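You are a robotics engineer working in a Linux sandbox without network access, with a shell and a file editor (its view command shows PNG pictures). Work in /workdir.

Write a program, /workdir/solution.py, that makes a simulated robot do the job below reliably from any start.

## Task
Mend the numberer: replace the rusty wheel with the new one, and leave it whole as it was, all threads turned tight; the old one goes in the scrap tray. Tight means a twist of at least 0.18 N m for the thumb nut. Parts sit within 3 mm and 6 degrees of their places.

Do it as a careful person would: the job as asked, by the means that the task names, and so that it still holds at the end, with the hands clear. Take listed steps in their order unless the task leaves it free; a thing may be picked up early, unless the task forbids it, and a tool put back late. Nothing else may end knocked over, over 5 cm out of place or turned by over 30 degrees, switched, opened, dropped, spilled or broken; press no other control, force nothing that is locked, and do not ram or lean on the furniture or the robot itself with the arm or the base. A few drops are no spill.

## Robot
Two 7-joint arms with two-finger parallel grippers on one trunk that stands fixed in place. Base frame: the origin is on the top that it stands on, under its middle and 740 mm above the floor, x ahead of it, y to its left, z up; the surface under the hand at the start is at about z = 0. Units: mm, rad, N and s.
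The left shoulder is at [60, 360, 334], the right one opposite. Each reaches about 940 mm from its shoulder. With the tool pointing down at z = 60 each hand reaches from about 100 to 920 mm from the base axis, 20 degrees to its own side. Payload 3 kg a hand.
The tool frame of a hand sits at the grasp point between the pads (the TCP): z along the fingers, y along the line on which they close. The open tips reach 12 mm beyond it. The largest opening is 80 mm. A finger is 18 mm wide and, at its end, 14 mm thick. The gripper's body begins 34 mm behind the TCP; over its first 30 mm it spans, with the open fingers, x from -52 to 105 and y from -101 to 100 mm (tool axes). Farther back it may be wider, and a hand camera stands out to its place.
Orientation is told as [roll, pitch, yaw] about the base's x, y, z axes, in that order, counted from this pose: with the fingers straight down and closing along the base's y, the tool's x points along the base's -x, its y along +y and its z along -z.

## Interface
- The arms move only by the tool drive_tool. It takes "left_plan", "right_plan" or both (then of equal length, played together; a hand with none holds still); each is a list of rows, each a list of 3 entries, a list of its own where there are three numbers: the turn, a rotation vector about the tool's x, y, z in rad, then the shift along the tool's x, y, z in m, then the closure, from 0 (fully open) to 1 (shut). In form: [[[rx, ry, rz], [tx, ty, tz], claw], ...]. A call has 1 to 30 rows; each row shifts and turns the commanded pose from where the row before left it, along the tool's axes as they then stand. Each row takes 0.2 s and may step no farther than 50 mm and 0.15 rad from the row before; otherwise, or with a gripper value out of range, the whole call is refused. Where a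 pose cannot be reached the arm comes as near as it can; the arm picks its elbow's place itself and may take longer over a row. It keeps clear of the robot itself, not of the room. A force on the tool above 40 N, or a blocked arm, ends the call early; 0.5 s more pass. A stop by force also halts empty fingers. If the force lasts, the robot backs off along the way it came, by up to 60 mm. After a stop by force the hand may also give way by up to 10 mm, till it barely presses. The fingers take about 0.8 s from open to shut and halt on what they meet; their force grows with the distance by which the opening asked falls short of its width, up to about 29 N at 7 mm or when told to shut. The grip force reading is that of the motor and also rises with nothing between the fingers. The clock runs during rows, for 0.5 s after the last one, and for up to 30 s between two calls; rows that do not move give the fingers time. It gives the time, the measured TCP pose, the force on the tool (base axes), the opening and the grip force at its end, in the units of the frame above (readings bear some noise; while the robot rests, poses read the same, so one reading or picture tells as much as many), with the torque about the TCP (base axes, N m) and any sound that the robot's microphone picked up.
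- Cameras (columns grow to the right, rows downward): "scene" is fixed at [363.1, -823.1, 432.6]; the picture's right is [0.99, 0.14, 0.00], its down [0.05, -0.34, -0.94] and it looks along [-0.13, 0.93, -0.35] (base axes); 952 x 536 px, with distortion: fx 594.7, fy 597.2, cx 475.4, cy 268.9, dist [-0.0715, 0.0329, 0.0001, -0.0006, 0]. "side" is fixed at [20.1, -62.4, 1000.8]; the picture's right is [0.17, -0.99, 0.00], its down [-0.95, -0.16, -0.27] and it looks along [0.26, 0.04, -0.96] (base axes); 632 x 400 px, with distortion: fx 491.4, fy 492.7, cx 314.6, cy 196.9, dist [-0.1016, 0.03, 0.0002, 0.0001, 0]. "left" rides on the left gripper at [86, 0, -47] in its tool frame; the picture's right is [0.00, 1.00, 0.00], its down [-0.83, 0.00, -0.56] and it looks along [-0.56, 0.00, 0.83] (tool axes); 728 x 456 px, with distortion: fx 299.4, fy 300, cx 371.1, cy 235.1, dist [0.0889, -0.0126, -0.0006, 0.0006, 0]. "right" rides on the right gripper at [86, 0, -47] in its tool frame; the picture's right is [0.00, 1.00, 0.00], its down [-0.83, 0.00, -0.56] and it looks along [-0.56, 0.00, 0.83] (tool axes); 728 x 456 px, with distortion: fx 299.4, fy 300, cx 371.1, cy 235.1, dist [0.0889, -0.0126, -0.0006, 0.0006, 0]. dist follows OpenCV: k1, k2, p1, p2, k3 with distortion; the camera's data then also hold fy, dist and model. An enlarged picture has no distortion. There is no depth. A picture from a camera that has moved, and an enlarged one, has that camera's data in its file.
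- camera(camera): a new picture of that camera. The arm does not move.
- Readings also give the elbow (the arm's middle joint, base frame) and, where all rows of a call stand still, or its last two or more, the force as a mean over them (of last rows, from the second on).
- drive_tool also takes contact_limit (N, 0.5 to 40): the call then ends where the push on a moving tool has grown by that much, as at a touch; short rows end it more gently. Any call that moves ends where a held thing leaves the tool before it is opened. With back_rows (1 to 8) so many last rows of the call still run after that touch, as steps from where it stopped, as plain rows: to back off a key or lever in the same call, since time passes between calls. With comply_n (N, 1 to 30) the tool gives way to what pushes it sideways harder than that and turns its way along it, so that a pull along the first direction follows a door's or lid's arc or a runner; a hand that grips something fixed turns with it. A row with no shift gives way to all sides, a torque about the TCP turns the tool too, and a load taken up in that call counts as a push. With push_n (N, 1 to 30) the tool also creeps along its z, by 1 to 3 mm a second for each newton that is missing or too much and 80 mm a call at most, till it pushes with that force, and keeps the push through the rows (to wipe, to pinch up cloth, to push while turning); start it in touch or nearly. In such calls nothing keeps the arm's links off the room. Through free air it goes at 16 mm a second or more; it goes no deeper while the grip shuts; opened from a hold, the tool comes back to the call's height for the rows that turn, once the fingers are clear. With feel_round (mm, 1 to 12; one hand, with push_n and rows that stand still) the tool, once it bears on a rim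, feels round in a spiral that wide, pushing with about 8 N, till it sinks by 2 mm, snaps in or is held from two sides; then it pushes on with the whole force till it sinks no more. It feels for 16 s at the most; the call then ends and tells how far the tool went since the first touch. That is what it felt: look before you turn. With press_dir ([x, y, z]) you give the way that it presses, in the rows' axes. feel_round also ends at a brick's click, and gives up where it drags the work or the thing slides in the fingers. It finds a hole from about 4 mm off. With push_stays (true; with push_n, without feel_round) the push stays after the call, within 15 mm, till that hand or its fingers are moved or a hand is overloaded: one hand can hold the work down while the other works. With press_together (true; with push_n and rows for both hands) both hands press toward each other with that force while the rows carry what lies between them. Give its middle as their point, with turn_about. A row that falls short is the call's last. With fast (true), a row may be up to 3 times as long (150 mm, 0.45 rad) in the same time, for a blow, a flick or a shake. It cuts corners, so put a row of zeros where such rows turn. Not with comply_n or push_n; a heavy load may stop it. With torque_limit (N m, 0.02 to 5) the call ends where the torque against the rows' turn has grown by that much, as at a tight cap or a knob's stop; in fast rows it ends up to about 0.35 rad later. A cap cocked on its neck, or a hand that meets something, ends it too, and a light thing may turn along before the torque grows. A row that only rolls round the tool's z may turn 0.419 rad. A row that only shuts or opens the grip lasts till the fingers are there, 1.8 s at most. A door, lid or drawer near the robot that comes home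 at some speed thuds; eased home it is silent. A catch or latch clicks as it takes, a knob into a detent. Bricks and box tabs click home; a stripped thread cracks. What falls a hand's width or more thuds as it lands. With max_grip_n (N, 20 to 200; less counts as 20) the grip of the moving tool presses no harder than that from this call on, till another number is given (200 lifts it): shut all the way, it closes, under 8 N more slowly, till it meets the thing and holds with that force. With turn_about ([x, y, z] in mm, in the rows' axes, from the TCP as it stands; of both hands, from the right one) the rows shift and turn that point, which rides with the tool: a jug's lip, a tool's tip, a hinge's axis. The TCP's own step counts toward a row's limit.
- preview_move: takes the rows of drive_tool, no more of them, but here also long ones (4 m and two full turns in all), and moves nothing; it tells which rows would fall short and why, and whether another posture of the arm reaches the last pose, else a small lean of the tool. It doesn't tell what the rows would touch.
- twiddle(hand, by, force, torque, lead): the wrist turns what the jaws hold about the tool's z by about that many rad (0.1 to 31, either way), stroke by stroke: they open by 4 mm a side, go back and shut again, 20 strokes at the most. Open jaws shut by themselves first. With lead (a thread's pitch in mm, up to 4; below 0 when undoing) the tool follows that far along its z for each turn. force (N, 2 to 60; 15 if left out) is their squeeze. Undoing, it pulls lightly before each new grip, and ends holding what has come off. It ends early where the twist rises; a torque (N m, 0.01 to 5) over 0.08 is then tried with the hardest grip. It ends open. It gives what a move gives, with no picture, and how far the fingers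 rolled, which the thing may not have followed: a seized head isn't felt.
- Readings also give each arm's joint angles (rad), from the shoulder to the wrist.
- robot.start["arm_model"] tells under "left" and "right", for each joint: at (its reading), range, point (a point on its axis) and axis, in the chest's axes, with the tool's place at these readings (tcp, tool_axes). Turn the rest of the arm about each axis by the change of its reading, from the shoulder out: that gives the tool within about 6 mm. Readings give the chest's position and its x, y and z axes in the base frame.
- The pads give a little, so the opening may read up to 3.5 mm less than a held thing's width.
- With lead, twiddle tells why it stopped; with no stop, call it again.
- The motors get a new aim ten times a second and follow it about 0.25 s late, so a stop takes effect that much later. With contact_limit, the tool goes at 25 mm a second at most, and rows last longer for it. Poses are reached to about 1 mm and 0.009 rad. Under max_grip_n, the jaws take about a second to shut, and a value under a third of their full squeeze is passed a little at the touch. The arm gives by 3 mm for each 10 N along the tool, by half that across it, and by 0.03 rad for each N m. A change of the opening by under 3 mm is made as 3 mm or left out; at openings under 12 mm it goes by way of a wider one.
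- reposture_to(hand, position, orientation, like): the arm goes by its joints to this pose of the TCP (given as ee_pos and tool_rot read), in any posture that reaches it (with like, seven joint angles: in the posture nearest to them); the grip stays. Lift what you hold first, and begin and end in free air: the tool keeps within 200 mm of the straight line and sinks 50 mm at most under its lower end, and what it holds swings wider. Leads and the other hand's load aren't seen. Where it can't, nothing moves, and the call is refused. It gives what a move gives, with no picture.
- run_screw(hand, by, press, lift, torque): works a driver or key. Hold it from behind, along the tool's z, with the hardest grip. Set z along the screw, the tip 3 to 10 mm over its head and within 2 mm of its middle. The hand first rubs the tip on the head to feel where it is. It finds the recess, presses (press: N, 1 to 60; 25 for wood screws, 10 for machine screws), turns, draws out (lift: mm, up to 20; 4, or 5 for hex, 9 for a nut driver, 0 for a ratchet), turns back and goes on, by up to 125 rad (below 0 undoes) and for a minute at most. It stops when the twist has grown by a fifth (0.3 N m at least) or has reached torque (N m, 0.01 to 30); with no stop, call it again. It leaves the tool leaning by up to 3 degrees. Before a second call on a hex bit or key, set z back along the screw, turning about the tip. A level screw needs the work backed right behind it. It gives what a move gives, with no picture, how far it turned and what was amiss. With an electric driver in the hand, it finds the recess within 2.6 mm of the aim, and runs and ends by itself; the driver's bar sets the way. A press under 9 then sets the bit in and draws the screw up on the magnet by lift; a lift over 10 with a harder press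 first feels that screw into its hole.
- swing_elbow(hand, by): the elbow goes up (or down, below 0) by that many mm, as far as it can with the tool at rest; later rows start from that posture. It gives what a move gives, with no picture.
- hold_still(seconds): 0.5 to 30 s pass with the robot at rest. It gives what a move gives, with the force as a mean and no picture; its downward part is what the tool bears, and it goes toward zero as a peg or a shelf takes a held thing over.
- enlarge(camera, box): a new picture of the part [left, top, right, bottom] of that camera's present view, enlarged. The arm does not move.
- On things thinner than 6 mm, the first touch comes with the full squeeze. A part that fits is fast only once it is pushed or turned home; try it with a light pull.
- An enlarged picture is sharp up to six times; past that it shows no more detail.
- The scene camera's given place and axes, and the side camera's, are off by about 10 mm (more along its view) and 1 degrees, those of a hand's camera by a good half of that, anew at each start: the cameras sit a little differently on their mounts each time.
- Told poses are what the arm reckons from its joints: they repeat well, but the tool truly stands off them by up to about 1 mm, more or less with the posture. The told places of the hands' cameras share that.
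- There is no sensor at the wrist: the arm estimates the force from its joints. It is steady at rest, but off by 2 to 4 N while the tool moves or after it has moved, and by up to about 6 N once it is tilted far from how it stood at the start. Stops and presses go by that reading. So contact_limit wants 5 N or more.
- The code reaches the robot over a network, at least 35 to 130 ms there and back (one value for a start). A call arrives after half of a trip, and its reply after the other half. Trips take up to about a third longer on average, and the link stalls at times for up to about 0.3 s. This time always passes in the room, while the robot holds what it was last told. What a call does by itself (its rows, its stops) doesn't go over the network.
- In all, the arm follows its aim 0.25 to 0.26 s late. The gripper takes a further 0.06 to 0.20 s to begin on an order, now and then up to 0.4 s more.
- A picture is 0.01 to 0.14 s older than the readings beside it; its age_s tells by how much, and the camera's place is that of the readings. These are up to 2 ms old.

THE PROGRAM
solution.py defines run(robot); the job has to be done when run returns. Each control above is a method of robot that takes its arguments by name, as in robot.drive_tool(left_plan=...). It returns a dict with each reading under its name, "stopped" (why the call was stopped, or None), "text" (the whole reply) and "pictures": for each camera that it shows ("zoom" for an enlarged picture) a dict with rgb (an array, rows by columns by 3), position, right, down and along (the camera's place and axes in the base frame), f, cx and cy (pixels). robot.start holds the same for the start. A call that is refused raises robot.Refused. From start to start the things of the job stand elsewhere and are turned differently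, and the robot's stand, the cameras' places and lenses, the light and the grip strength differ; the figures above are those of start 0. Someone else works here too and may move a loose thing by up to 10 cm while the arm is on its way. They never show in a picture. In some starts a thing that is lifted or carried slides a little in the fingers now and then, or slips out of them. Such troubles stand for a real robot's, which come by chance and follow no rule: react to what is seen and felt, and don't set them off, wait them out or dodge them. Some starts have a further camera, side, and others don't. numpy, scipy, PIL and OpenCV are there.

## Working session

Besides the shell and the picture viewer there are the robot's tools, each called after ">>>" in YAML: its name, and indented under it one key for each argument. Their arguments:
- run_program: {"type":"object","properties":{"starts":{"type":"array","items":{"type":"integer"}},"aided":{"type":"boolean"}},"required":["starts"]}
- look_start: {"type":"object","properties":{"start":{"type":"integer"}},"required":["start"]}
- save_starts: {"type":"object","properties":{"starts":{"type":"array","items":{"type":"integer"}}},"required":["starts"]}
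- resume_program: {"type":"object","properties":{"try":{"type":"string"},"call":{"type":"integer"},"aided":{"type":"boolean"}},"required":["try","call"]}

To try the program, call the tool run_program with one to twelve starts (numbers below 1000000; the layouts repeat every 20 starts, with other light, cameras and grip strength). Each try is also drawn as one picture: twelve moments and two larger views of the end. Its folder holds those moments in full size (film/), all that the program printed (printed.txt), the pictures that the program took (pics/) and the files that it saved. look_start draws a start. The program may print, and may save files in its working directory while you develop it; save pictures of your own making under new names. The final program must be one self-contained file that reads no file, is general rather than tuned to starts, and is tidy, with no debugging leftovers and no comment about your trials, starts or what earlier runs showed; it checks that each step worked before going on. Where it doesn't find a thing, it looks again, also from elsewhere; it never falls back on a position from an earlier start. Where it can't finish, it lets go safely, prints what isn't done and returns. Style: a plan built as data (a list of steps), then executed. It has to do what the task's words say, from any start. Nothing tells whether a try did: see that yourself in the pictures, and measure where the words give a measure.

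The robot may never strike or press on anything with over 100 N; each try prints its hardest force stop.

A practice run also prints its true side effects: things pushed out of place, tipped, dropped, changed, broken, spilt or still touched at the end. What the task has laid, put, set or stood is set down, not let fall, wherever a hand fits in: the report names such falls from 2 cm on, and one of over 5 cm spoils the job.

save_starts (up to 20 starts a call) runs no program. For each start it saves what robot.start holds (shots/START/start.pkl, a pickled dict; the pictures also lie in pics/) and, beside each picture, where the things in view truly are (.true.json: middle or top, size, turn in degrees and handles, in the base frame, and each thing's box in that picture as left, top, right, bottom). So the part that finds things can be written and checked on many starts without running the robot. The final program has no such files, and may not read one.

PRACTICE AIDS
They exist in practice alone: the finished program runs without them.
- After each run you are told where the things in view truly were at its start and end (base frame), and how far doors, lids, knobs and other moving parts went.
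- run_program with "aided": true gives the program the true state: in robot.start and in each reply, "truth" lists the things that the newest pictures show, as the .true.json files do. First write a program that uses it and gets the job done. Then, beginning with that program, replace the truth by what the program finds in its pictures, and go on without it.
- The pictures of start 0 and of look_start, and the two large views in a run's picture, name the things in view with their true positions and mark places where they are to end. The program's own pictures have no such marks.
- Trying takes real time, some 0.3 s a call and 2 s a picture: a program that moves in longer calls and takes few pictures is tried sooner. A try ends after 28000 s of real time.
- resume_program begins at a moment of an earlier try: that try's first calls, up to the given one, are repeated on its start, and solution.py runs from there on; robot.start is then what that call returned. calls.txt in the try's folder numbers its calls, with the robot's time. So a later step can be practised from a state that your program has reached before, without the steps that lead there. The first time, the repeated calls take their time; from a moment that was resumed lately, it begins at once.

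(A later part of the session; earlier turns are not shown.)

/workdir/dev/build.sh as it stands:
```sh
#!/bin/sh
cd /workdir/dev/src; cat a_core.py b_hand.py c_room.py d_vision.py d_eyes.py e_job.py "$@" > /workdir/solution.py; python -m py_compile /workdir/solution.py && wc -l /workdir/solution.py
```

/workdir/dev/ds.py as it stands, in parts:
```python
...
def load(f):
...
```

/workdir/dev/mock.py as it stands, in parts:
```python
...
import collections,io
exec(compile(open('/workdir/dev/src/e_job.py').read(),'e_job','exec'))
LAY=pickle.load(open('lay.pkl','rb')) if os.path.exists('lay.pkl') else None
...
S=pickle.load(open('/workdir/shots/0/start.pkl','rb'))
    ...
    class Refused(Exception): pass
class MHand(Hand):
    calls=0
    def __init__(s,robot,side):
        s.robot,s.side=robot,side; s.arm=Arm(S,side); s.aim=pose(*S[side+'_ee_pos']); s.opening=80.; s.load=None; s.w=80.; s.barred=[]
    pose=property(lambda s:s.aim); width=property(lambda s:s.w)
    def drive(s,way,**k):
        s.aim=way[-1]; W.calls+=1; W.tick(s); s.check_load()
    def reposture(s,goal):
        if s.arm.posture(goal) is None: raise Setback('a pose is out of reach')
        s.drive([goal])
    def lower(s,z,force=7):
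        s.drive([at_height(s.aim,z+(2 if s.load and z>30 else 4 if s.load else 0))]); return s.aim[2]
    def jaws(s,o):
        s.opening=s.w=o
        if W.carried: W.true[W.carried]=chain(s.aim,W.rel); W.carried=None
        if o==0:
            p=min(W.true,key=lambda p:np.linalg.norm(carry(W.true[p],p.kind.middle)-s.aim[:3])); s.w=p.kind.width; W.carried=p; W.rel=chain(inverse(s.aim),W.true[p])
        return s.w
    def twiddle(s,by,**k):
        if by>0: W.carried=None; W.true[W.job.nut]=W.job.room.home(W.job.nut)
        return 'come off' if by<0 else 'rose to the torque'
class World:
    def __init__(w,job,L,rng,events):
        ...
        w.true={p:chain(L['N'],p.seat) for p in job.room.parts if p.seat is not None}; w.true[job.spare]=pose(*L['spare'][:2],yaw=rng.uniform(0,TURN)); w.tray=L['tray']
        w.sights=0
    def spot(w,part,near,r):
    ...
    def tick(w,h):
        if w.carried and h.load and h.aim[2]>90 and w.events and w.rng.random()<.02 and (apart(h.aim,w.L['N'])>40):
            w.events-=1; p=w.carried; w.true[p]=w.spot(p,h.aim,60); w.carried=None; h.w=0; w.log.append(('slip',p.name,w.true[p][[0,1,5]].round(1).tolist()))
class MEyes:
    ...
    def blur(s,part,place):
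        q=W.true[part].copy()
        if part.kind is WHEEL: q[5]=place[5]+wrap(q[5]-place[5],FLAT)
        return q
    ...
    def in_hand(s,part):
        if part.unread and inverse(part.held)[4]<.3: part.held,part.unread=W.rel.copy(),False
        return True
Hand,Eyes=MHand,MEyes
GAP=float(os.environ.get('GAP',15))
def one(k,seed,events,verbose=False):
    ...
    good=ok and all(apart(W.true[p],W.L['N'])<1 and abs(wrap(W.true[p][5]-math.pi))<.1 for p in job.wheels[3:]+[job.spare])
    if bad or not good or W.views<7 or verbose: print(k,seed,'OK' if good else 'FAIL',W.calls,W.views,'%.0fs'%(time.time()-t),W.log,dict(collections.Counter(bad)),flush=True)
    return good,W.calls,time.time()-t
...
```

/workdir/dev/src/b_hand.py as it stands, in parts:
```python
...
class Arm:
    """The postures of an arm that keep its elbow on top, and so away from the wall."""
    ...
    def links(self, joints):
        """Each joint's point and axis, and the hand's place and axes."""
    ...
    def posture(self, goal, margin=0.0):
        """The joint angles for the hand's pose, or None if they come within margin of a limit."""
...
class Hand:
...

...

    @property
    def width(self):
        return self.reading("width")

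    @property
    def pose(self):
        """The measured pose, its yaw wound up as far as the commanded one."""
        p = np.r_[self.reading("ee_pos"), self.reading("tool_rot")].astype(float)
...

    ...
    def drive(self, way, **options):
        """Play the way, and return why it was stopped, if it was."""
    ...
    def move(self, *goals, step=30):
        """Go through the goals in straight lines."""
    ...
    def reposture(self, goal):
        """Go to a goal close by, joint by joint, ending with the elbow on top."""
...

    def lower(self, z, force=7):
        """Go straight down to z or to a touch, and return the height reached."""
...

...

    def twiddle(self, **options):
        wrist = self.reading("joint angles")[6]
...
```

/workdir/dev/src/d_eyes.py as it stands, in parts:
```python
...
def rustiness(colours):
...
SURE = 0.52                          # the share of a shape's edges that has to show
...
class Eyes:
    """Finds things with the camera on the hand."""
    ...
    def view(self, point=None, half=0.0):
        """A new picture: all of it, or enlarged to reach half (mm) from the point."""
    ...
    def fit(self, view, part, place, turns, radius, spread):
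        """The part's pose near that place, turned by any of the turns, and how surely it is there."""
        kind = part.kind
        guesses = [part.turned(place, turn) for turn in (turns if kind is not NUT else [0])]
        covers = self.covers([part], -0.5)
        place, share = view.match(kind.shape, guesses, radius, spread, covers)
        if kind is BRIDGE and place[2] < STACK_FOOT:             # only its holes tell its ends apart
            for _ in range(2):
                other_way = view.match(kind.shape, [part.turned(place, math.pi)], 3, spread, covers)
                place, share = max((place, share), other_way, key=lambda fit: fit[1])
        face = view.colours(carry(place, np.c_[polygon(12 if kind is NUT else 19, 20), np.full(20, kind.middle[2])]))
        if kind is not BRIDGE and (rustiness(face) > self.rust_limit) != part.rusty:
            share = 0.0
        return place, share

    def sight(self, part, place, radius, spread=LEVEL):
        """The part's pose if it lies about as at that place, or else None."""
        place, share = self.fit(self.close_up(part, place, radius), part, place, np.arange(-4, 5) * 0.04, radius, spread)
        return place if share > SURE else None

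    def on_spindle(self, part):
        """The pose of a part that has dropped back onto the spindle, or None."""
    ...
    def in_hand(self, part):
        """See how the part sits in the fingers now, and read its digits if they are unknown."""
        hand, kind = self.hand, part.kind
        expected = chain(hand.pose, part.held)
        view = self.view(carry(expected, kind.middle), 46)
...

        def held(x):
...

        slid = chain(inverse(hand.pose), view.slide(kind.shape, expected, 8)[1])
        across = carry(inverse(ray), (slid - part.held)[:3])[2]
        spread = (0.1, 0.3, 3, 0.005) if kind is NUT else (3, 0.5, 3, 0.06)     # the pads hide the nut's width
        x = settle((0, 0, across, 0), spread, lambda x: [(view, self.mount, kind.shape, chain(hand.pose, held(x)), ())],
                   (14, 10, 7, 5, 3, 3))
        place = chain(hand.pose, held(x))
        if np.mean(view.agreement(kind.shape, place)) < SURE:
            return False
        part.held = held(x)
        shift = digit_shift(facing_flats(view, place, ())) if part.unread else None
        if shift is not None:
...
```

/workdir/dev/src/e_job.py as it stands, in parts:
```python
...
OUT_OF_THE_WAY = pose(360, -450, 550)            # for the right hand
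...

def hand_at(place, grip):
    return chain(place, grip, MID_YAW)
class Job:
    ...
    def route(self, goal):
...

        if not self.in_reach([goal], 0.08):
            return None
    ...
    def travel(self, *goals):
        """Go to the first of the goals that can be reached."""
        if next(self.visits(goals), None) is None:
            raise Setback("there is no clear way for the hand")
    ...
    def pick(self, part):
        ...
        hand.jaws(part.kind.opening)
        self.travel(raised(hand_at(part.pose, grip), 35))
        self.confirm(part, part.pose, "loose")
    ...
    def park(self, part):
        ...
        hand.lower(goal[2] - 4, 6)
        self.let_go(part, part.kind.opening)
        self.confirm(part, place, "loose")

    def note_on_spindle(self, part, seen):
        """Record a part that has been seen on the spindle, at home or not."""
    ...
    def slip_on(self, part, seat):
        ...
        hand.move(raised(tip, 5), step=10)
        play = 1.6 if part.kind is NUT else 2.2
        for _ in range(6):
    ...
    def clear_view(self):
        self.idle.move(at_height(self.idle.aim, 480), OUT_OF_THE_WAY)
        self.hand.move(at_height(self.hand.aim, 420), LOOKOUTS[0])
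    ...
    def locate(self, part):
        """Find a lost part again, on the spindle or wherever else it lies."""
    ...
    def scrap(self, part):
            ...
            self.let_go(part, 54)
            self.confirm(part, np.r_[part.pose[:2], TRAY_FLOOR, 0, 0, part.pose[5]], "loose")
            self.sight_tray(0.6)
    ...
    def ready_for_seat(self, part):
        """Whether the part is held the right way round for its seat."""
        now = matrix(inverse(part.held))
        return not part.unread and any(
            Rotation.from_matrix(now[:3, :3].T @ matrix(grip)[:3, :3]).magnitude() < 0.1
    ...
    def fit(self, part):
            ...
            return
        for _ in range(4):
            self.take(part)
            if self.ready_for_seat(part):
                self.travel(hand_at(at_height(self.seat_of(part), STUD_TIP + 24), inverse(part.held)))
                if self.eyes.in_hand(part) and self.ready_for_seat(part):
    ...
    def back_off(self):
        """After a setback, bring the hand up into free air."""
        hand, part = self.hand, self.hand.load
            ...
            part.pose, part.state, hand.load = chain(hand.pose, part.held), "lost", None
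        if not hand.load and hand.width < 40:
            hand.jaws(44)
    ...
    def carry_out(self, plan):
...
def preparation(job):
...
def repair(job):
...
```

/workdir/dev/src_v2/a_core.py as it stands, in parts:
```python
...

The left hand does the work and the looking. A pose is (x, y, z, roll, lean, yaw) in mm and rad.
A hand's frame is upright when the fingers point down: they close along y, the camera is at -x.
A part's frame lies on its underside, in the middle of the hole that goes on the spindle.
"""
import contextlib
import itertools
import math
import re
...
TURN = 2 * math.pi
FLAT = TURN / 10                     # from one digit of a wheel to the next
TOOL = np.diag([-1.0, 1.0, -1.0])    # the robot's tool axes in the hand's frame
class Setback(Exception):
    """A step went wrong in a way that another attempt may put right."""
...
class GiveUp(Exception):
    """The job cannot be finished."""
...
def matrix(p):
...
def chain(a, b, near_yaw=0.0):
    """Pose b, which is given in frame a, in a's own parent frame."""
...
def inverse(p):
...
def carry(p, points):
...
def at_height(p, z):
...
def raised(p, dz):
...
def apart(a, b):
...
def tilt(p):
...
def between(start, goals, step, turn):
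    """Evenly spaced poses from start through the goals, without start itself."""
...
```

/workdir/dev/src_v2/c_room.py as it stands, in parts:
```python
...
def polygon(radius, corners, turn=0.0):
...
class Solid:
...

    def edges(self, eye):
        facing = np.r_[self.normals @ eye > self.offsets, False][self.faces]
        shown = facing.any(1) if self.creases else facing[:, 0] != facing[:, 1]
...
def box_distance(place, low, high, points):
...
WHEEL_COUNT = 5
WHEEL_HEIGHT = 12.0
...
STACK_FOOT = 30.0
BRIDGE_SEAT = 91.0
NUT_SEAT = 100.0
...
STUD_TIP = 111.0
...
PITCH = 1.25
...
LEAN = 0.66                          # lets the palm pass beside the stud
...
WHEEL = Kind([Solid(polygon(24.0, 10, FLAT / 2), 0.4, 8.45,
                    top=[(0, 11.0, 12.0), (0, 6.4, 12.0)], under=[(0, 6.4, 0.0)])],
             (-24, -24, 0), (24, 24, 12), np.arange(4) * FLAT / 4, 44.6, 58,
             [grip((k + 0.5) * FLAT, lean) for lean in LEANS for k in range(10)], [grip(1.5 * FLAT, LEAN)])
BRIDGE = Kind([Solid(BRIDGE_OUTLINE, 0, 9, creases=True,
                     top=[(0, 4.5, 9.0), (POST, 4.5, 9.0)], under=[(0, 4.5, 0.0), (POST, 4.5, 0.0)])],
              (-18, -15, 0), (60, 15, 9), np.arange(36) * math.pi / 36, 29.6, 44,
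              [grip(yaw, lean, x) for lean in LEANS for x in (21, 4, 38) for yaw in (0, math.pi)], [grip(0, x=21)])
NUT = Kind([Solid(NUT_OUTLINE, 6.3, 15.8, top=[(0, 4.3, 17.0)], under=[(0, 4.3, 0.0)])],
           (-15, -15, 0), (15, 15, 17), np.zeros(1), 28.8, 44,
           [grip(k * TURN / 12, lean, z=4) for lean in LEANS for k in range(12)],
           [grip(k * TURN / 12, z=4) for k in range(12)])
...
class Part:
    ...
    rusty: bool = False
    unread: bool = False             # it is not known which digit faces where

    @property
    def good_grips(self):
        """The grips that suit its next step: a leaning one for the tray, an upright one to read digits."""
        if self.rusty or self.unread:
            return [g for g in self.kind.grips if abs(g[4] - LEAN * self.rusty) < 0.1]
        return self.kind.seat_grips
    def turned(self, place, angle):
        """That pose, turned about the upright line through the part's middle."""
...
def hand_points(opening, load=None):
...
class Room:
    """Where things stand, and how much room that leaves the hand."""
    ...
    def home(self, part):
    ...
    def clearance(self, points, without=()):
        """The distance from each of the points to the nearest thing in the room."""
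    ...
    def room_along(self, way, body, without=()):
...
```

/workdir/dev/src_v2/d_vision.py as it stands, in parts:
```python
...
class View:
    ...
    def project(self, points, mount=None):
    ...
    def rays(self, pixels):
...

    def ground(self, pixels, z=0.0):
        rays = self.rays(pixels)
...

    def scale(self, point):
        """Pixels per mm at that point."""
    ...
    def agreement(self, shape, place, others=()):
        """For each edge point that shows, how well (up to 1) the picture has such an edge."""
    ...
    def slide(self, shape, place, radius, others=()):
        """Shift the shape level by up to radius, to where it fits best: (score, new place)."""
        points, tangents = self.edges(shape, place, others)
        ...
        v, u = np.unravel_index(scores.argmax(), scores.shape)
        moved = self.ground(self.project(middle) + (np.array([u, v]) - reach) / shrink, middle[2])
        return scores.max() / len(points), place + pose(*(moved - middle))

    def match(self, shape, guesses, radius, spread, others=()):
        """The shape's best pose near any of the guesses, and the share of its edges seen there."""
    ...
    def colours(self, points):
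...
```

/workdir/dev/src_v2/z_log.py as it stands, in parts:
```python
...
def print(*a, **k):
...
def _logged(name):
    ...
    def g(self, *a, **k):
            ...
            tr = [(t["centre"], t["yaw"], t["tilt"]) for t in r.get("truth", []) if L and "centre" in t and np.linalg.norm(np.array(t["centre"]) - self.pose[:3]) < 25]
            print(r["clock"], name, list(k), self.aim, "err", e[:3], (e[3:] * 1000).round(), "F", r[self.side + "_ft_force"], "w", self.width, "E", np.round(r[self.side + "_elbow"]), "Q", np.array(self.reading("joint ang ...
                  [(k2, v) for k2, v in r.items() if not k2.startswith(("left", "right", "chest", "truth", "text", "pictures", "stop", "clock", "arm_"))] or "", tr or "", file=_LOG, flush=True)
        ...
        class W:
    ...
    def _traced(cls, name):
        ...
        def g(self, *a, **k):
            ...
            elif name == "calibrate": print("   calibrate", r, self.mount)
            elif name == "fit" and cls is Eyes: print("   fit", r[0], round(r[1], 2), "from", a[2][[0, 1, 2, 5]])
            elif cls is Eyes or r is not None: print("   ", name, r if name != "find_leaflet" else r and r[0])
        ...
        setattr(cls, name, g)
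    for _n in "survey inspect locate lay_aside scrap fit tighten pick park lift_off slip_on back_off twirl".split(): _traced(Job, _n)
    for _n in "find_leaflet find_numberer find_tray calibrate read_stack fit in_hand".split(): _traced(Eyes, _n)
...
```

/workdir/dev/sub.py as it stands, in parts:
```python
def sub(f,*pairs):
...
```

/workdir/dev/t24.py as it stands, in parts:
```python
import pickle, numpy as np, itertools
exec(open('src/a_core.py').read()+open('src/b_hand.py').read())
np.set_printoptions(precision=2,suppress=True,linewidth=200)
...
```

```bash
cd /workdir/dev; cat > e1.py <<'E'
from sub import sub
sub('a_core.py',
('import contextlib\n','import contextlib\nimport copy\n'),
('The left hand does the work and the looking. A pose is (x, y, z, roll, lean, yaw) in mm and rad.\n',
 'The left hand does the work and the looking; the right one helps to turn over a part that has\nfallen on its back. A pose is (x, y, z, roll, lean, yaw) in mm and rad.\n'))
sub('b_hand.py',
(('''    def lower(''','''    def twiddle('''),'''    def touch(self, goal, force):
        """Go slowly toward the goal until a touch, and return how far short of it that was."""
        self.drive(between(self.aim, [goal], 2, 0.13), contact_limit=force)
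        return np.linalg.norm(self.pose[:3] - goal[:3])

    def lower(self, z, force=7):
        """Go straight down to z or to a touch, and return the height reached."""
        self.touch(at_height(self.aim, z), force)
        return self.pose[2]

    def press(self, way, **options):
        """Play the way while pressing down lightly, and return the height reached."""
        down = TOOL @ matrix(self.aim)[:3, :3].T @ [0, 0, -1.0]
        self.drive(way, push_n=8, press_dir=down.tolist(), **options)
        self.aim = self.pose
        return self.aim[2]

    def feel(self, radius):
        """Feel round on a rim for the way down, and return the height reached."""
        return self.press([self.aim] * 2, feel_round=radius)

    def jaws(self, opening):
        self.opening = min(opening, 80)
        self.drive([self.aim] * 2)
        return self.width

'''))
sub('c_room.py',
('''    def edges(self, eye):
''','''    def mirrored(self, height):
        """The solid as it stands when its part, of that height, lies on its back."""
        other, down = copy.copy(self), [1, 1, -1]
        other.points, other.tangents = self.points * down + [0, 0, height], self.tangents * down
        other.normals, other.offsets = self.normals * down, self.offsets - self.normals[:, 2] * height
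        return other

    def edges(self, eye):
'''),
('under=[(0, 6.4, 0.0)])],','under=[(0, 11.0, 0.0), (0, 6.4, 0.0)])],'),
('''    @property
    def middle(self):
        return np.add(self.low, self.high) / 2
''','''    @property
    def middle(self):
        return np.add(self.low, self.high) / 2

    def lying(self, overturned):
        return [solid.mirrored(self.high[2]) for solid in self.shape] if overturned else self.shape
'''),
('''    unread: bool = False             # it is not known which digit faces where
''','''    unread: bool = False             # it is not known which digit faces where
    overturned: bool = False         # it lies on its back; its frame is then on its top

    @property
    def shape(self):
        return self.kind.lying(self.overturned)
'''),
('''        """The grips that suit its next step: a leaning one for the tray, an upright one to read digits."""
        if self.rusty or self.unread:
''','''        """The grips that suit its next step: leaning for the tray, upright to read it or turn it over."""
        if self.rusty or self.unread or self.overturned:
'''))
sub('d_eyes.py',
(('''        """The part's pose near that place, turned''','''    def sight('''),'''        """The part's pose near that place, turned by any of the turns, and how surely it is there."""
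        kind, covers, overturned = part.kind, self.covers([part], -0.5), part.overturned
        guesses = [part.turned(place, turn) for turn in (turns if kind is not NUT else [0])]
        place, share = view.match(part.shape, guesses, radius, spread, covers)
        if place[2] < STACK_FOOT - 5 and kind is BRIDGE:         # only its holes tell its ends apart
            for _ in range(2):
                other_way = view.match(kind.shape, [part.turned(place, math.pi)], 3, spread, covers)
                place, share = max((place, share), other_way, key=lambda fit: fit[1])
        elif place[2] < STACK_FOOT - 5:
            other_way = view.match(kind.lying(not overturned), guesses, radius, spread, covers)
            if other_way[1] > share + 0.04:
                (place, share), overturned = other_way, not overturned
        face = view.colours(carry(place, np.c_[polygon(12 if kind is NUT else 19, 20), np.full(20, kind.middle[2])]))
        if kind is not BRIDGE and (rustiness(face) > self.rust_limit) != part.rusty:
            share = 0.0
        if share > SURE:
            part.overturned = overturned
        return place, share

'''),
('''        hand, kind = self.hand, part.kind
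        expected''','''        hand, kind, shape = self.hand, part.kind, part.shape
        expected'''),
('view.slide(kind.shape, expected, 8)','view.slide(shape, expected, 8)'),
('[(view, self.mount, kind.shape, chain(hand.pose, held(x)), ())]','[(view, self.mount, shape, chain(hand.pose, held(x)), ())]'),
('view.agreement(kind.shape, place)) < SURE','view.agreement(shape, place)) < SURE'),
('if part.unread else None','if part.unread and not part.overturned else None'))

s=open('src/e_job.py').read()
tail=s[s.index('    def note_on_spindle'):]
head='''# ---------------------------------------------------------------- finding a way

class Mover(Hand):
    """A hand that finds its way through the room."""

    def __init__(self, robot, side, room):
        super().__init__(robot, side)
        outward = 1 if side == "left" else -1
        self.room = room
        self.mid_yaw = -1.7 * outward                # the middle of the wrist's range
        self.neutral = pose(350, 0, 330, lean=0.3, yaw=-0.8 * outward)
        self.rest = pose(360, 350 if side == "left" else -450, 550)
        self.other_shoulder = (pose(*self.arm.points[0] * [1, -1, 1]), (0, -90, -400), (0, 90, 0))

    def at(self, place, grip):
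        """The hand's pose for a grip, or any other pose, that is given in the frame of a place."""
        return chain(place, grip, self.mid_yaw)

    def in_reach(self, way, margin=0.0):
        """Whether the arm can take all the poses, clear of the room and of the other arm's shoulder."""
        for p in way:
            joints = self.arm.posture(p, margin)
            if joints is None or any(apart(p, bar) < 30 and np.abs(p - bar)[3:].max() < 0.2 for bar in self.barred):
                return False
            forearm = np.linspace(*self.arm.links(joints)[0][3:5], 7)
            if self.room.clearance(forearm).min() < 80 or box_distance(*self.other_shoulder, forearm)[-1] < 195:
                return False
        return True

    def route(self, goal):
        """The poses of a level way from above or below the hand to above or below the goal, or None."""
        start, body = self.aim, hand_points(self.width, self.load)

        def room(*corners):
            return self.room.room_along(between(corners[0], corners, 15, 0.12), body)

        if not self.in_reach([goal], 0.08):
            return None
        margins = [min(14, room(end) - 3) for end in (start, goal)]
        heights = sorted({start[2], goal[2], 70, 110, 150, 200, 260, 330, 400},
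                         key=lambda z: (round(abs(z - start[2]) + abs(z - goal[2])), -z))
        for z in (z for z in heights if z >= min(start[2], goal[2])):
            a, b = at_height(start, z), at_height(goal, z)
            if room(start, a) > margins[0] and room(b, goal) > margins[1]:
                for corners in ([b], [np.r_[at_height(self.neutral, z)[:5], (a[5] + b[5]) / 2], b]):
                    way = between(a, corners, 80, 0.4)
                    if room(a, *corners) > 16 and self.in_reach(way):
                        return [a, *way]
        return None

    def visits(self, goals):
        """Go to each of the goals that can be reached."""
        for goal in goals:
            way = self.route(goal)
            if way is not None:
                self.move(way[0])
                for p in way[1:]:
                    self.reposture(p)
                self.move(goal)
                yield goal

    def travel(self, *goals):
        """Go to the first of the goals that can be reached."""
        if next(self.visits(goals), None) is None:
            raise Setback("there is no clear way for the hand")

    def retire(self):
        """Open, draw back and go out of the other hand's way."""
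        if apart(self.aim, self.rest) > 5:
            self.jaws(WHEEL.opening)
            self.move(chain(self.aim, pose(z=50), self.aim[5]), step=12)
            self.travel(self.rest)

    def best_grip(self, part, place, grips, need):
        """The roomiest of the grips that the arm can take on the part at that place, or None."""
        body, options = hand_points(part.kind.opening), []
        for grip in grips:
            way = [raised(self.at(place, grip), dz) for dz in (0, 10, 25, 50, 90, 140)]
            room = self.room.room_along(way, body, [part])
            if room > need and self.in_reach(way[::5], 0.15):
                options.append((3 * abs(way[0][5] - self.mid_yaw) + 12 * abs(grip[4]) - 3 * min(room, 15), grip))
        return min(options, key=lambda option: option[0])[1] if options else None

    def close_on(self, part, grip):
        self.move(self.at(chain(part.pose, pose(z=20)), grip), step=20)
        if self.touch(self.at(part.pose, grip), 8) > 2.5:
            raise Setback(f"the fingers met something above the {part.name}")
        if abs(self.jaws(0) - part.kind.width) > 2:
            raise Setback(f"the fingers did not close on the {part.name}")
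        part.held = inverse(grip)
        part.held[[0, 2]] = chain(inverse(self.pose), part.pose)[[0, 2]]
        part.state, self.load = "held", part

    def unload(self):
        """Count the held part as lost until it has been seen again."""
        part, self.load = self.load, None
        part.pose, part.state = chain(self.pose, part.held), "lost"

    def let_go(self, opening):
        self.unload()
        self.jaws(opening)
        self.move(raised(self.aim, 35), step=12)

    def set_down(self, place, doubt):
        """Lay the held part on the table, going slowly from doubt (mm) above it."""
        goal = self.at(place, inverse(self.load.held))
        self.travel(raised(goal, 40))
        self.move(raised(goal, doubt), step=15)
        self.lower(goal[2] - 4, 6)
        self.let_go(self.load.kind.opening)


# ---------------------------------------------------------------- the job

TIGHT = 0.3                          # N m asked of the wrist, well over the 0.18 needed
HANDOVER = pose(330, 0, 260, roll=-math.pi / 2, lean=-0.6)
LOOKOUTS = [pose(400, 70, 400, lean=0.4), pose(400, -70, 400, lean=0.4),
            pose(340, -200, 400, lean=0.55), pose(480, -60, 400, lean=0.6),
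            pose(480, 90, 400, lean=0.6), pose(340, 180, 400, lean=0.55), pose(250, 0, 400, lean=0.5)]
ROUND_THE_NUMBERER = [pose(z=240, lean=0.6), pose(z=145), pose(-45, 0, 130, lean=-0.2),
                      pose(0, 45, 130, lean=-0.2, yaw=-1.57), pose(z=145, yaw=-1.57), pose(z=145, yaw=-3.14),
                      pose(z=200, lean=0.3, yaw=-3.6), pose(z=150, lean=LEAN, yaw=-2.2)]
PARKING = np.array([(x, y, 5.0) for x in range(160, 600, 25) for y in range(-350, 401, 25)])


class Job:
    """The steps of the job. Each goes on from the state that it finds, so it can be tried again."""

    def __init__(self, robot):
        self.wheels = [Part(f"wheel {k + 1}", WHEEL, pose(z=STACK_FOOT + k * WHEEL_HEIGHT, yaw=math.pi))
                       for k in range(WHEEL_COUNT)]
        self.bridge = Part("bridge", BRIDGE, pose(z=BRIDGE_SEAT))
        self.nut = Part("thumb nut", NUT, pose(z=NUT_SEAT))
        self.spare = Part("new wheel", WHEEL, None, "lost")
        self.room = Room([*self.wheels, self.bridge, self.nut, self.spare])
        self.hand, self.helper = Mover(robot, "left", self.room), Mover(robot, "right", self.room)
        self.eyes = Eyes(self.hand, self.room)
        self.overview = None

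    # ---- taking and leaving

    def free_place(self, holder):
        """Where to lay a held part: with room round it, and so that a good grip can take it again."""
        room, part = self.room, holder.load
        kind, now = part.kind, [inverse(part.held)]
        gaps = room.clearance(PARKING) - apart(kind.high, kind.middle)
        options = sorted((apart(point, room.numberer) - 0.8 * min(gap, 80) + 25 * abs(turn)
                          - 2 * min(apart(point, self.hand.other_shoulder[0]), 330), gap, *point[:2], turn)
                         for point, gap in zip(PARKING, gaps) for turn in FLAT * np.arange(-4, 6))
        for then, (least_gap, need) in itertools.product((part.good_grips, kind.grips), ((35, 15), (10, 6))):
            for _, _, x, y, turn in (option for option in options if option[1] > least_gap):
                place = chain(pose(x, y, yaw=room.home(part)[5] + turn), pose(-kind.middle[0]))
                if all(hand.best_grip(part, place, grips, need) is not None
                       for hand, grips in ((holder, now), (self.hand, then))):
                    return place
        raise GiveUp("there is no free place on the table")

    def confirm(self, part, place):
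        seen = self.eyes.sight(part, place, 10)
        if seen is None:
            part.state = "lost"
            raise Setback(f"the {part.name} is not where it was")
        part.pose, part.state = at_height(seen, place[2]), "loose"

    def way_out(self, part):
        """The pose of shut fingers on top of a hemmed-in part, and the shift that takes it into the open."""
        hand, room, kind = self.hand, self.room, part.kind
        outline, body = np.vstack([solid.points for solid in part.shape]), hand_points(0)
        hemmed = min(room.room_along([raised(part.pose, 1)], outline, [part]), 4) - 1
        touches = [hand.at(part.pose, chain(pose(kind.middle[0]), grip(k * TURN / 12, lean, z=kind.high[2])))
                   for lean in LEANS for k in range(12)]
        touches = [p for p in touches if room.room_along([p, raised(p, 25), raised(p, 60)], body, [part]) > 3
                   and hand.in_reach([p, raised(p, 60)], 0.1)]
        for need, length in itertools.product((10, 4), (30, 60, 100)):
            for shift in (pose(*xy) for xy in polygon(length, 16)):
                steps = between(pose(), [shift], 8, 1)
                if room.room_along([raised(part.pose, 1) + step for step in steps], outline, [part]) > hemmed:
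                    touch = next((p for p in touches if room.room_along(p + steps, body, [part]) > 3
                                  and hand.in_reach([p + shift], 0.1)), None)
                    if touch is not None and hand.best_grip(part, part.pose + shift, kind.grips, need) is not None:
                        return touch, shift
        return None

    def drag(self, part, touch, shift):
        hand = self.hand
        hand.jaws(0)
        hand.travel(raised(touch, 40))
        hand.move(raised(touch, 15))
        hand.lower(touch[2] - 4)
        part.state = "lost"
        hand.press(between(hand.aim, [hand.aim, hand.aim + shift], 5, 1))
        hand.move(raised(hand.aim, 50), step=12)
        self.confirm(part, part.pose + shift)

    def pick(self, part):
        """Pick up a loose part: with a good grip if there is room, and if need be after dragging it clear."""
        hand = self.hand

        def grip_with(*needs):
            return next((g for g in (hand.best_grip(part, part.pose, *need) for need in needs) if g is not None), None)

        chosen = grip_with((part.good_grips, 4), (part.kind.grips, 4))
        if chosen is None:
            way = self.way_out(part)
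            if way is not None:
                self.drag(part, *way)
            chosen = grip_with((part.good_grips, 4), (part.kind.grips, -3))
        if chosen is None:
            part.state = "lost"
            raise Setback(f"there is no room to take the {part.name}")
        hand.jaws(part.kind.opening)
        hand.travel(raised(hand.at(part.pose, chosen), 35))
        self.confirm(part, part.pose)
        hand.close_on(part, chosen)
        hand.move(raised(hand.aim, 40), step=12)

    def lift_off(self, part):
        hand, grip = self.hand, part.kind.seat_grips[0]
        hover = at_height(hand.at(part.pose, grip), 150)
        hand.jaws(part.kind.opening)
        hand.travel(hover)
        hand.close_on(part, grip)
        if part.kind is NUT:
            part.state, hand.load = "askew", None
            if "come off" not in self.twirl(-31, lead=-PITCH):
                raise Setback("the thumb nut has not come off")
            part.state, hand.load, hand.opening = "held", part, 0
            hand.move(raised(hand.aim, 15), step=5)
            self.unwind(hover)
        else:
            hand.move(raised(hand.aim, STUD_TIP + 4 - part.pose[2]), step=8)
            hand.move(raised(hand.aim, 22))

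    def twirl(self, by, **options):
        """Turn the nut until the wrist tells of a stop."""
        stops = (self.hand.twiddle(by=by, force=20, **options) for _ in range(6))
        return next((stop for stop in stops if stop), "")

    def unwind(self, goal):
        """After turning the nut, lift the hand and bring the arm back to the goal's posture."""
        self.hand.move(at_height(self.hand.aim, 200))
        self.hand.reposture(at_height(goal, 200))

    def take(self, part):
        if part.state in ("seated", "askew"):
            self.lift_off(part)
        elif part.state == "loose":
            self.pick(part)

    def park(self, part):
        doubt = 12 if self.eyes.in_hand(part) else 30
        place = self.free_place(self.hand)
        self.hand.set_down(place, doubt)
        self.confirm(part, place)

    def turn_over(self, part):
        """Pass the held part to the right hand, which takes it from below and lays it down."""
        hand, helper, kind = self.hand, self.helper, part.kind
        self.eyes.in_hand(part)
        hand.travel(HANDOVER)
        across = inverse(part.held)[5] + (math.pi / 2 if kind is NUT else 2 * FLAT)
        part.pose = chain(chain(hand.pose, part.held), pose(z=kind.high[2], yaw=across))
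        part.pose = chain(part.pose, pose(roll=math.pi))
        grip = chain(pose(yaw=-kind.grips[0][5]), kind.grips[0])
        helper.jaws(kind.opening)
        helper.travel(helper.at(chain(part.pose, pose(z=70)), grip))
        helper.close_on(part, grip)
        part.overturned, hand.load = False, None
        self.relieve_helper()
        self.locate(part)

    def relieve_helper(self):
        """Have the right hand lay down what it holds and go out of the way."""
        if self.helper.load:
            self.hand.retire()
            self.helper.set_down(self.free_place(self.helper), 20)
        self.helper.retire()

'''
open('src/e_job.py','w').write(head+tail)
s=open('src/e_job.py').read()
i=s.index('    def note_on_spindle'); h,t=s[:i],s[i:]
t=t.replace('self.travel(','self.hand.travel(').replace('self.visits(','self.hand.visits(').replace('self.in_reach(','self.hand.in_reach(').replace('hand_at(','self.hand.at(').replace('NEUTRAL','self.hand.neutral').replace('self.let_go(part, ','hand.let_go(')
open('src/e_job.py','w').write(h+t)
sub('e_job.py',
('self.idle.move(at_height(self.idle.aim, 480), OUT_OF_THE_WAY)','self.helper.move(at_height(self.helper.aim, 480), self.helper.rest)'),
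('play = 1.6 if part.kind is NUT else 2.2','play = 1.6 if part.kind is NUT else 6'),
('''part.pose[5]], "loose")''','''part.pose[5]])'''),
('return not part.unread and any(','return not part.unread and not part.overturned and any('),
('''        for _ in range(4):
            self.take(part)
            if self.ready_for_seat(part):
''','''        for _ in range(5):
            self.take(part)
            if part.overturned and tilt(part.held) < 0.1:
                self.turn_over(part)
                continue
            if self.ready_for_seat(part):
'''),
(('''        """After a setback, bring''','''        if not hand.load and hand.width < 40'''),'''        """After a setback, bring the hands into free air."""
        for hand in (self.hand, self.helper):
            if hand.load and hand.width < hand.load.kind.width - 8:
                hand.unload()
        self.relieve_helper()
        hand = self.hand
'''))
E
python e1.py; sed -n '/def note_on_spindle/,$p' src/e_job.py | grep -n "self.hand\.\(travel\|at\|in_reach\|visits\)" | cut -c1-170
```

```text
13:        goal = self.hand.at(seat, inverse(part.held))
33:        for _ in self.hand.visits(LOOKOUTS):
51:                 for _ in self.hand.visits([self.hand.at(room.numberer, p) for p in ROUND_THE_NUMBERER])]
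70:            self.hand.travel(self.hand.at(room.numberer, pose(z=165, lean=0.5, yaw=-0.6)))
75:        for _ in self.hand.visits(sorted(LOOKOUTS, key=lambda p: apart(p, self.hand.aim))):
98:        self.hand.travel(*(self.hand.at(pose(*before[:2], yaw=yaw), pose(72, 0, 190, lean=lean))
114:                    and self.hand.in_reach([goal, raised(goal, 60)], 0.2)):
127:            self.hand.travel(raised(goal, 60))
160:                self.hand.travel(self.hand.at(at_height(self.seat_of(part), STUD_TIP + 24), inverse(part.held)))
188:        goal = self.hand.at(nut.pose, NUT.seat_grips[0])
190:        self.hand.travel(raised(goal, 35))
199:        self.hand.travel(self.hand.neutral)
223:                    self.hand.travel(self.hand.neutral)
```

```bash
cd /workdir/dev; cat > e1.py <<'E'
from sub import sub
sub('d_vision.py',
(('''    def ground(''','''    def scale('''),''),
('''        moved = self.ground(self.project(middle) + (np.array([u, v]) - reach) / shrink, middle[2])
''','''        ray, up = self.rays(self.project(middle) + (np.array([u, v]) - reach) / shrink), matrix(place)[:3, 2]
        moved = self.eye + ray * ((middle - self.eye) @ up) / min(ray @ up, -1e-3)
'''),
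('"""Shift the shape level by up to radius','"""Shift the shape in its own plane by up to radius'))
sub('d_eyes.py',
('''        if np.mean(view.agreement(shape, place)) < SURE:
''','''        agreement = view.agreement(shape, place)
        if agreement.sum() <= SURE * len(agreement):
'''))
sub('e_job.py',
(('''        self.eyes.in_hand(part)
        hand.travel(HANDOVER)''','''        helper.jaws(kind.opening)'''),'''        hand.travel(HANDOVER)
        self.eyes.in_hand(part)
        grip, across = kind.grips[0], inverse(part.held)[5] + (math.pi / 2 if kind is NUT else 2 * FLAT)
        part.pose = chain(chain(hand.pose, part.held), pose(z=kind.high[2], roll=math.pi, yaw=across + grip[5]))
'''),
('''        self.confirm(part, part.pose + shift)
''','''        self.locate(part)
'''))
sub('z_log.py',('lift_off slip_on','lift_off drag turn_over slip_on'),
('''elif name == "fit" and cls is Eyes: print("   fit", r[0], round(r[1], 2),''','''elif name == "fit" and cls is Eyes: print("   fit", r[0], round(r[1], 2), "OVER" * P[0].overturned,'''),
('print(r["clock"], name,','print(r["clock"], name + "R" * (self.side == "right"),'))
E
python e1.py; grep -n "\.ground(" src/[a-e]_*.py; python - <<'E'
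s=open('/workdir/dev/mock.py').read()
s=s.replace("class MHand(Hand):\n    calls=0\n    def __init__(s,robot,side):\n        s.robot,s.side=robot,side; s.arm=Arm(S,side); s.aim=pose(*S[side+'_ee_pos']); s.opening=80.; s.load=None; s.w=80.; s.barred=[]",
"class MHand(Mover):\n    calls=0; w=80.\n    def __init__(s,robot,side,room):\n        s.aim=pose(*S[side+'_ee_pos']); a=s.aim; super().__init__(robot,side,room); s.aim=a")
s=s.replace("Hand,Eyes=MHand,MEyes","Mover,Eyes=MHand,MEyes")
s=s.replace("    def lower(s,z,force=7):","""    def touch(s,goal,force): s.drive([goal]); return 0
    def press(s,way,**k):
        p=min(W.true,key=lambda p:apart(carry(W.true[p],p.kind.middle),s.aim)); W.true[p]=W.true[p]+way[-1]-s.aim; W.log.append('drag'); s.drive(way)
    def lower(s,z,force=7):""")
s=s.replace("if W.carried: W.true[W.carried]=chain(s.aim,W.rel); W.carried=None","if W.carried and s is W.by: W.true[W.carried]=chain(s.aim,W.rel); W.carried=None")
s=s.replace("""        if o==0:
            p=min(W.true,key=lambda p:np.linalg.norm(carry(W.true[p],p.kind.middle)-s.aim[:3])); s.w""","""        if o==0:
            if W.carried: W.true[W.carried]=W.carried.pose; W.over.discard(W.carried); W.log.append('handover')
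            p=min(W.true,key=lambda p:np.linalg.norm(carry(W.true[p],p.kind.middle)-s.aim[:3]))
            if np.linalg.norm(carry(W.true[p],p.kind.middle)-s.aim[:3])>25: return 0
            W.by=s; s.w""")
s=s.replace("w.sights=0","w.sights=0; w.over=set(); w.by=None")
s=s.replace("w.carried=None; h.w=0;","w.carried=None; h.w=0; p.kind is not BRIDGE and w.rng.random()<.4 and w.over.add(p);")
s=s.replace("        q=W.true[part].copy()\n","        q=W.true[part].copy(); part.overturned=part in W.over\n")
s=s.replace("if part.unread and inverse","if part.unread and not part.overturned and inverse")
s=s.replace("if w.carried and h.load and h.aim[2]>90","if w.carried and h.load and h is w.by and h.aim[2]>90")
s=s.replace("if bad or not good or","if bad or not good or (os.environ.get('V') and ('drag' in W.log or 'handover' in W.log)) or")
open('/workdir/dev/mock.py','w').write(s)
E
export OMP_NUM_THREADS=1; (V=1 GAP=5 timeout 570 python mock.py 3 0 2 > m0.txt 2>&1 &  V=1 GAP=5 timeout 570 python mock.py 3 2 4 > m1.txt 2>&1; wait); grep -c handover m0.txt m1.txt; grep -c drag m0.txt m1.txt; grep -hv "OK.*{}" m0.txt m1.txt | cut -c1-350
```

```text
m0.txt:3
m1.txt:8
m0.txt:6
m1.txt:6
mean [  1.   288.3    8.13] max [  1.   402.    58.14]
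mean [  1.   298.2   13.01] max [  1.   421.    66.76]
```

```bash
cd /workdir/dev; cat > src/y_flip.py <<'E'


def run(robot):
    job = Job(robot)
    def flip(part):
        part.unread = part.kind is WHEEL
        job.locate(part); job.take(part); job.turn_over(part)
    job.carry_out(preparation(job)); plan = repair(job)
    plan[3:3] = [("flip", flip, job.nut), ("flip", flip, job.wheels[4])]
    job.carry_out(plan) and print("Done")
E
./build.sh z_log.py y_flip.py
```

```text
1590 /workdir/solution.py
```

>>> run_program:
  starts: [9,12]
  aided: true

```text
start 9: the program ran to its end; ended at 590 s after 305 calls; force stops 0; side effects: head nut is still touched; picture: runs/029_start9/film.png
truly, at the start (base frame, mm): wheel middle [385.0, -75.0, 36.0], turned -90.0 degrees; wheel middle [385.0, -75.0, 48.0], turned -90.0 degrees; wheel middle [420.0, -253.0, 6.0], turned 101.0 degrees; wheel middle [385.0, -75.0, 72.0], turned -90.0 degrees; wheel middle [385.0, -75.0, 84.0], turned -90.0 degrees; brass bridge middle [406.0, -75.0, 96.0], turned -90.0 degrees; thumb nut middle [385.0, -75.0, 108.0], turned -90.0 degrees; rusty wheel middle [385.0, -75.0, 60.0], turned -90.0 degrees; scrap tray top [307.0, 196.0, 4.0], turned -72.0 degrees; numberer leaflet middle [635.0, -61.0, 133.0], turned -83.0 degrees; scrap tray middle [307.0, 196.0, 16.0], turned -72.0 degrees
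truly, at the end (base frame, mm): wheel middle [385.0, -75.0, 36.0], turned -90.0 degrees; wheel middle [385.0, -75.0, 48.0], turned -90.0 degrees; wheel middle [420.0, -253.0, 6.0], turned 101.0 degrees; wheel middle [385.0, -75.0, 72.0], turned -90.0 degrees; wheel middle [259.0, 25.0, 6.0], turned -90.0 degrees; brass bridge middle [310.0, -225.0, 5.0], turned -90.0 degrees; thumb nut middle [329.0, -8.0, 259.0], turned 0.0 degrees; rusty wheel middle [385.0, -75.0, 60.0], turned -90.0 degrees; scrap tray top [307.0, 196.0, 4.0], turned -72.0 degrees; scrap tray middle [307.0, 196.0, 16.0], turned -72.0 degrees; numberer leaflet middle [635.0, -61.0, 133.0], turned -83.0 degrees
Again, as it found no way there; nothing moved.
Again, as there is no clear way for the hand.
Again, as a move was stopped (stopped in row 4 (left hand): the arm was blocked (forearm on something outside); the commanded pose is now the measured one).
Again, as a move was stopped (stopped in row 3 (left hand): the arm was blocked; the commanded pose is now the measured one).
Again, as a move was stopped (stopped in row 4 (left hand): the arm was blocked; the commanded pose is now the measured one).
Again, as there is no clear way for the hand.
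Again, as there is no clear way for the hand.
Again, as a move was stopped (stopped in row 10 (left hand): the arm was blocked (forearm on something outside); the commanded pose is now the measured one).
Not done, as a move was stopped (stopped in row 10 (left hand): the arm was blocked (forearm on something outside); the commanded pose is now the measured one): flip; flip; take off the wheel 4; scrap the rusty wheel; put on the new wheel; put on the wheel 4; put on the wheel 5; put on the bridge; put on the thumb nut; tighten the thumb nut

start 12: the program ran to its end; ended at 628 s after 310 calls; force stops 0; side effects: none; picture: runs/029_start12/film.png
truly, at the start (base frame, mm): wheel middle [285.0, -25.0, 36.0], turned -90.0 degrees; wheel middle [285.0, -25.0, 48.0], turned -90.0 degrees; wheel middle [150.0, -210.0, 6.0], turned 15.0 degrees; wheel middle [285.0, -25.0, 72.0], turned -90.0 degrees; wheel middle [285.0, -25.0, 84.0], turned -90.0 degrees; brass bridge middle [306.0, -25.0, 96.0], turned -90.0 degrees; thumb nut middle [285.0, -25.0, 108.0], turned -90.0 degrees; rusty wheel middle [285.0, -25.0, 60.0], turned -90.0 degrees; scrap tray top [413.0, 299.0, 4.0], turned -102.0 degrees; numberer leaflet middle [511.0, -110.0, 133.0], turned -77.0 degrees; scrap tray middle [413.0, 299.0, 16.0], turned -102.0 degrees
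truly, at the end (base frame, mm): wheel middle [285.0, -25.0, 36.0], turned -90.0 degrees; wheel middle [285.0, -25.0, 48.0], turned -90.0 degrees; wheel middle [150.0, -210.0, 6.0], turned 15.0 degrees; wheel middle [285.0, -25.0, 72.0], turned -90.0 degrees; wheel middle [259.0, 150.0, 6.0], turned -90.0 degrees; brass bridge middle [360.0, -275.0, 5.0], turned -90.0 degrees; thumb nut middle [159.0, 150.0, 9.0], turned -7.0 degrees; rusty wheel middle [285.0, -25.0, 60.0], turned -90.0 degrees; scrap tray top [413.0, 299.0, 4.0], turned -102.0 degrees; numberer leaflet middle [511.0, -110.0, 133.0], turned -77.0 degrees
Again, as it found no way there; nothing moved.
Again, as there is no clear way for the hand.
Again, as there is no clear way for the hand.
Again, as there is no clear way for the hand.
Again, as there is no clear way for the hand.
Again, as there is no clear way for the hand.
Again, as the thumb nut is not where it was.
Again, as there is no clear way for the hand.
Not done, as there is no clear way for the hand: flip; flip; take off the wheel 4; scrap the rusty wheel; put on the new wheel; put on the wheel 4; put on the wheel 5; put on the bridge; put on the thumb nut; tighten the thumb nut
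```

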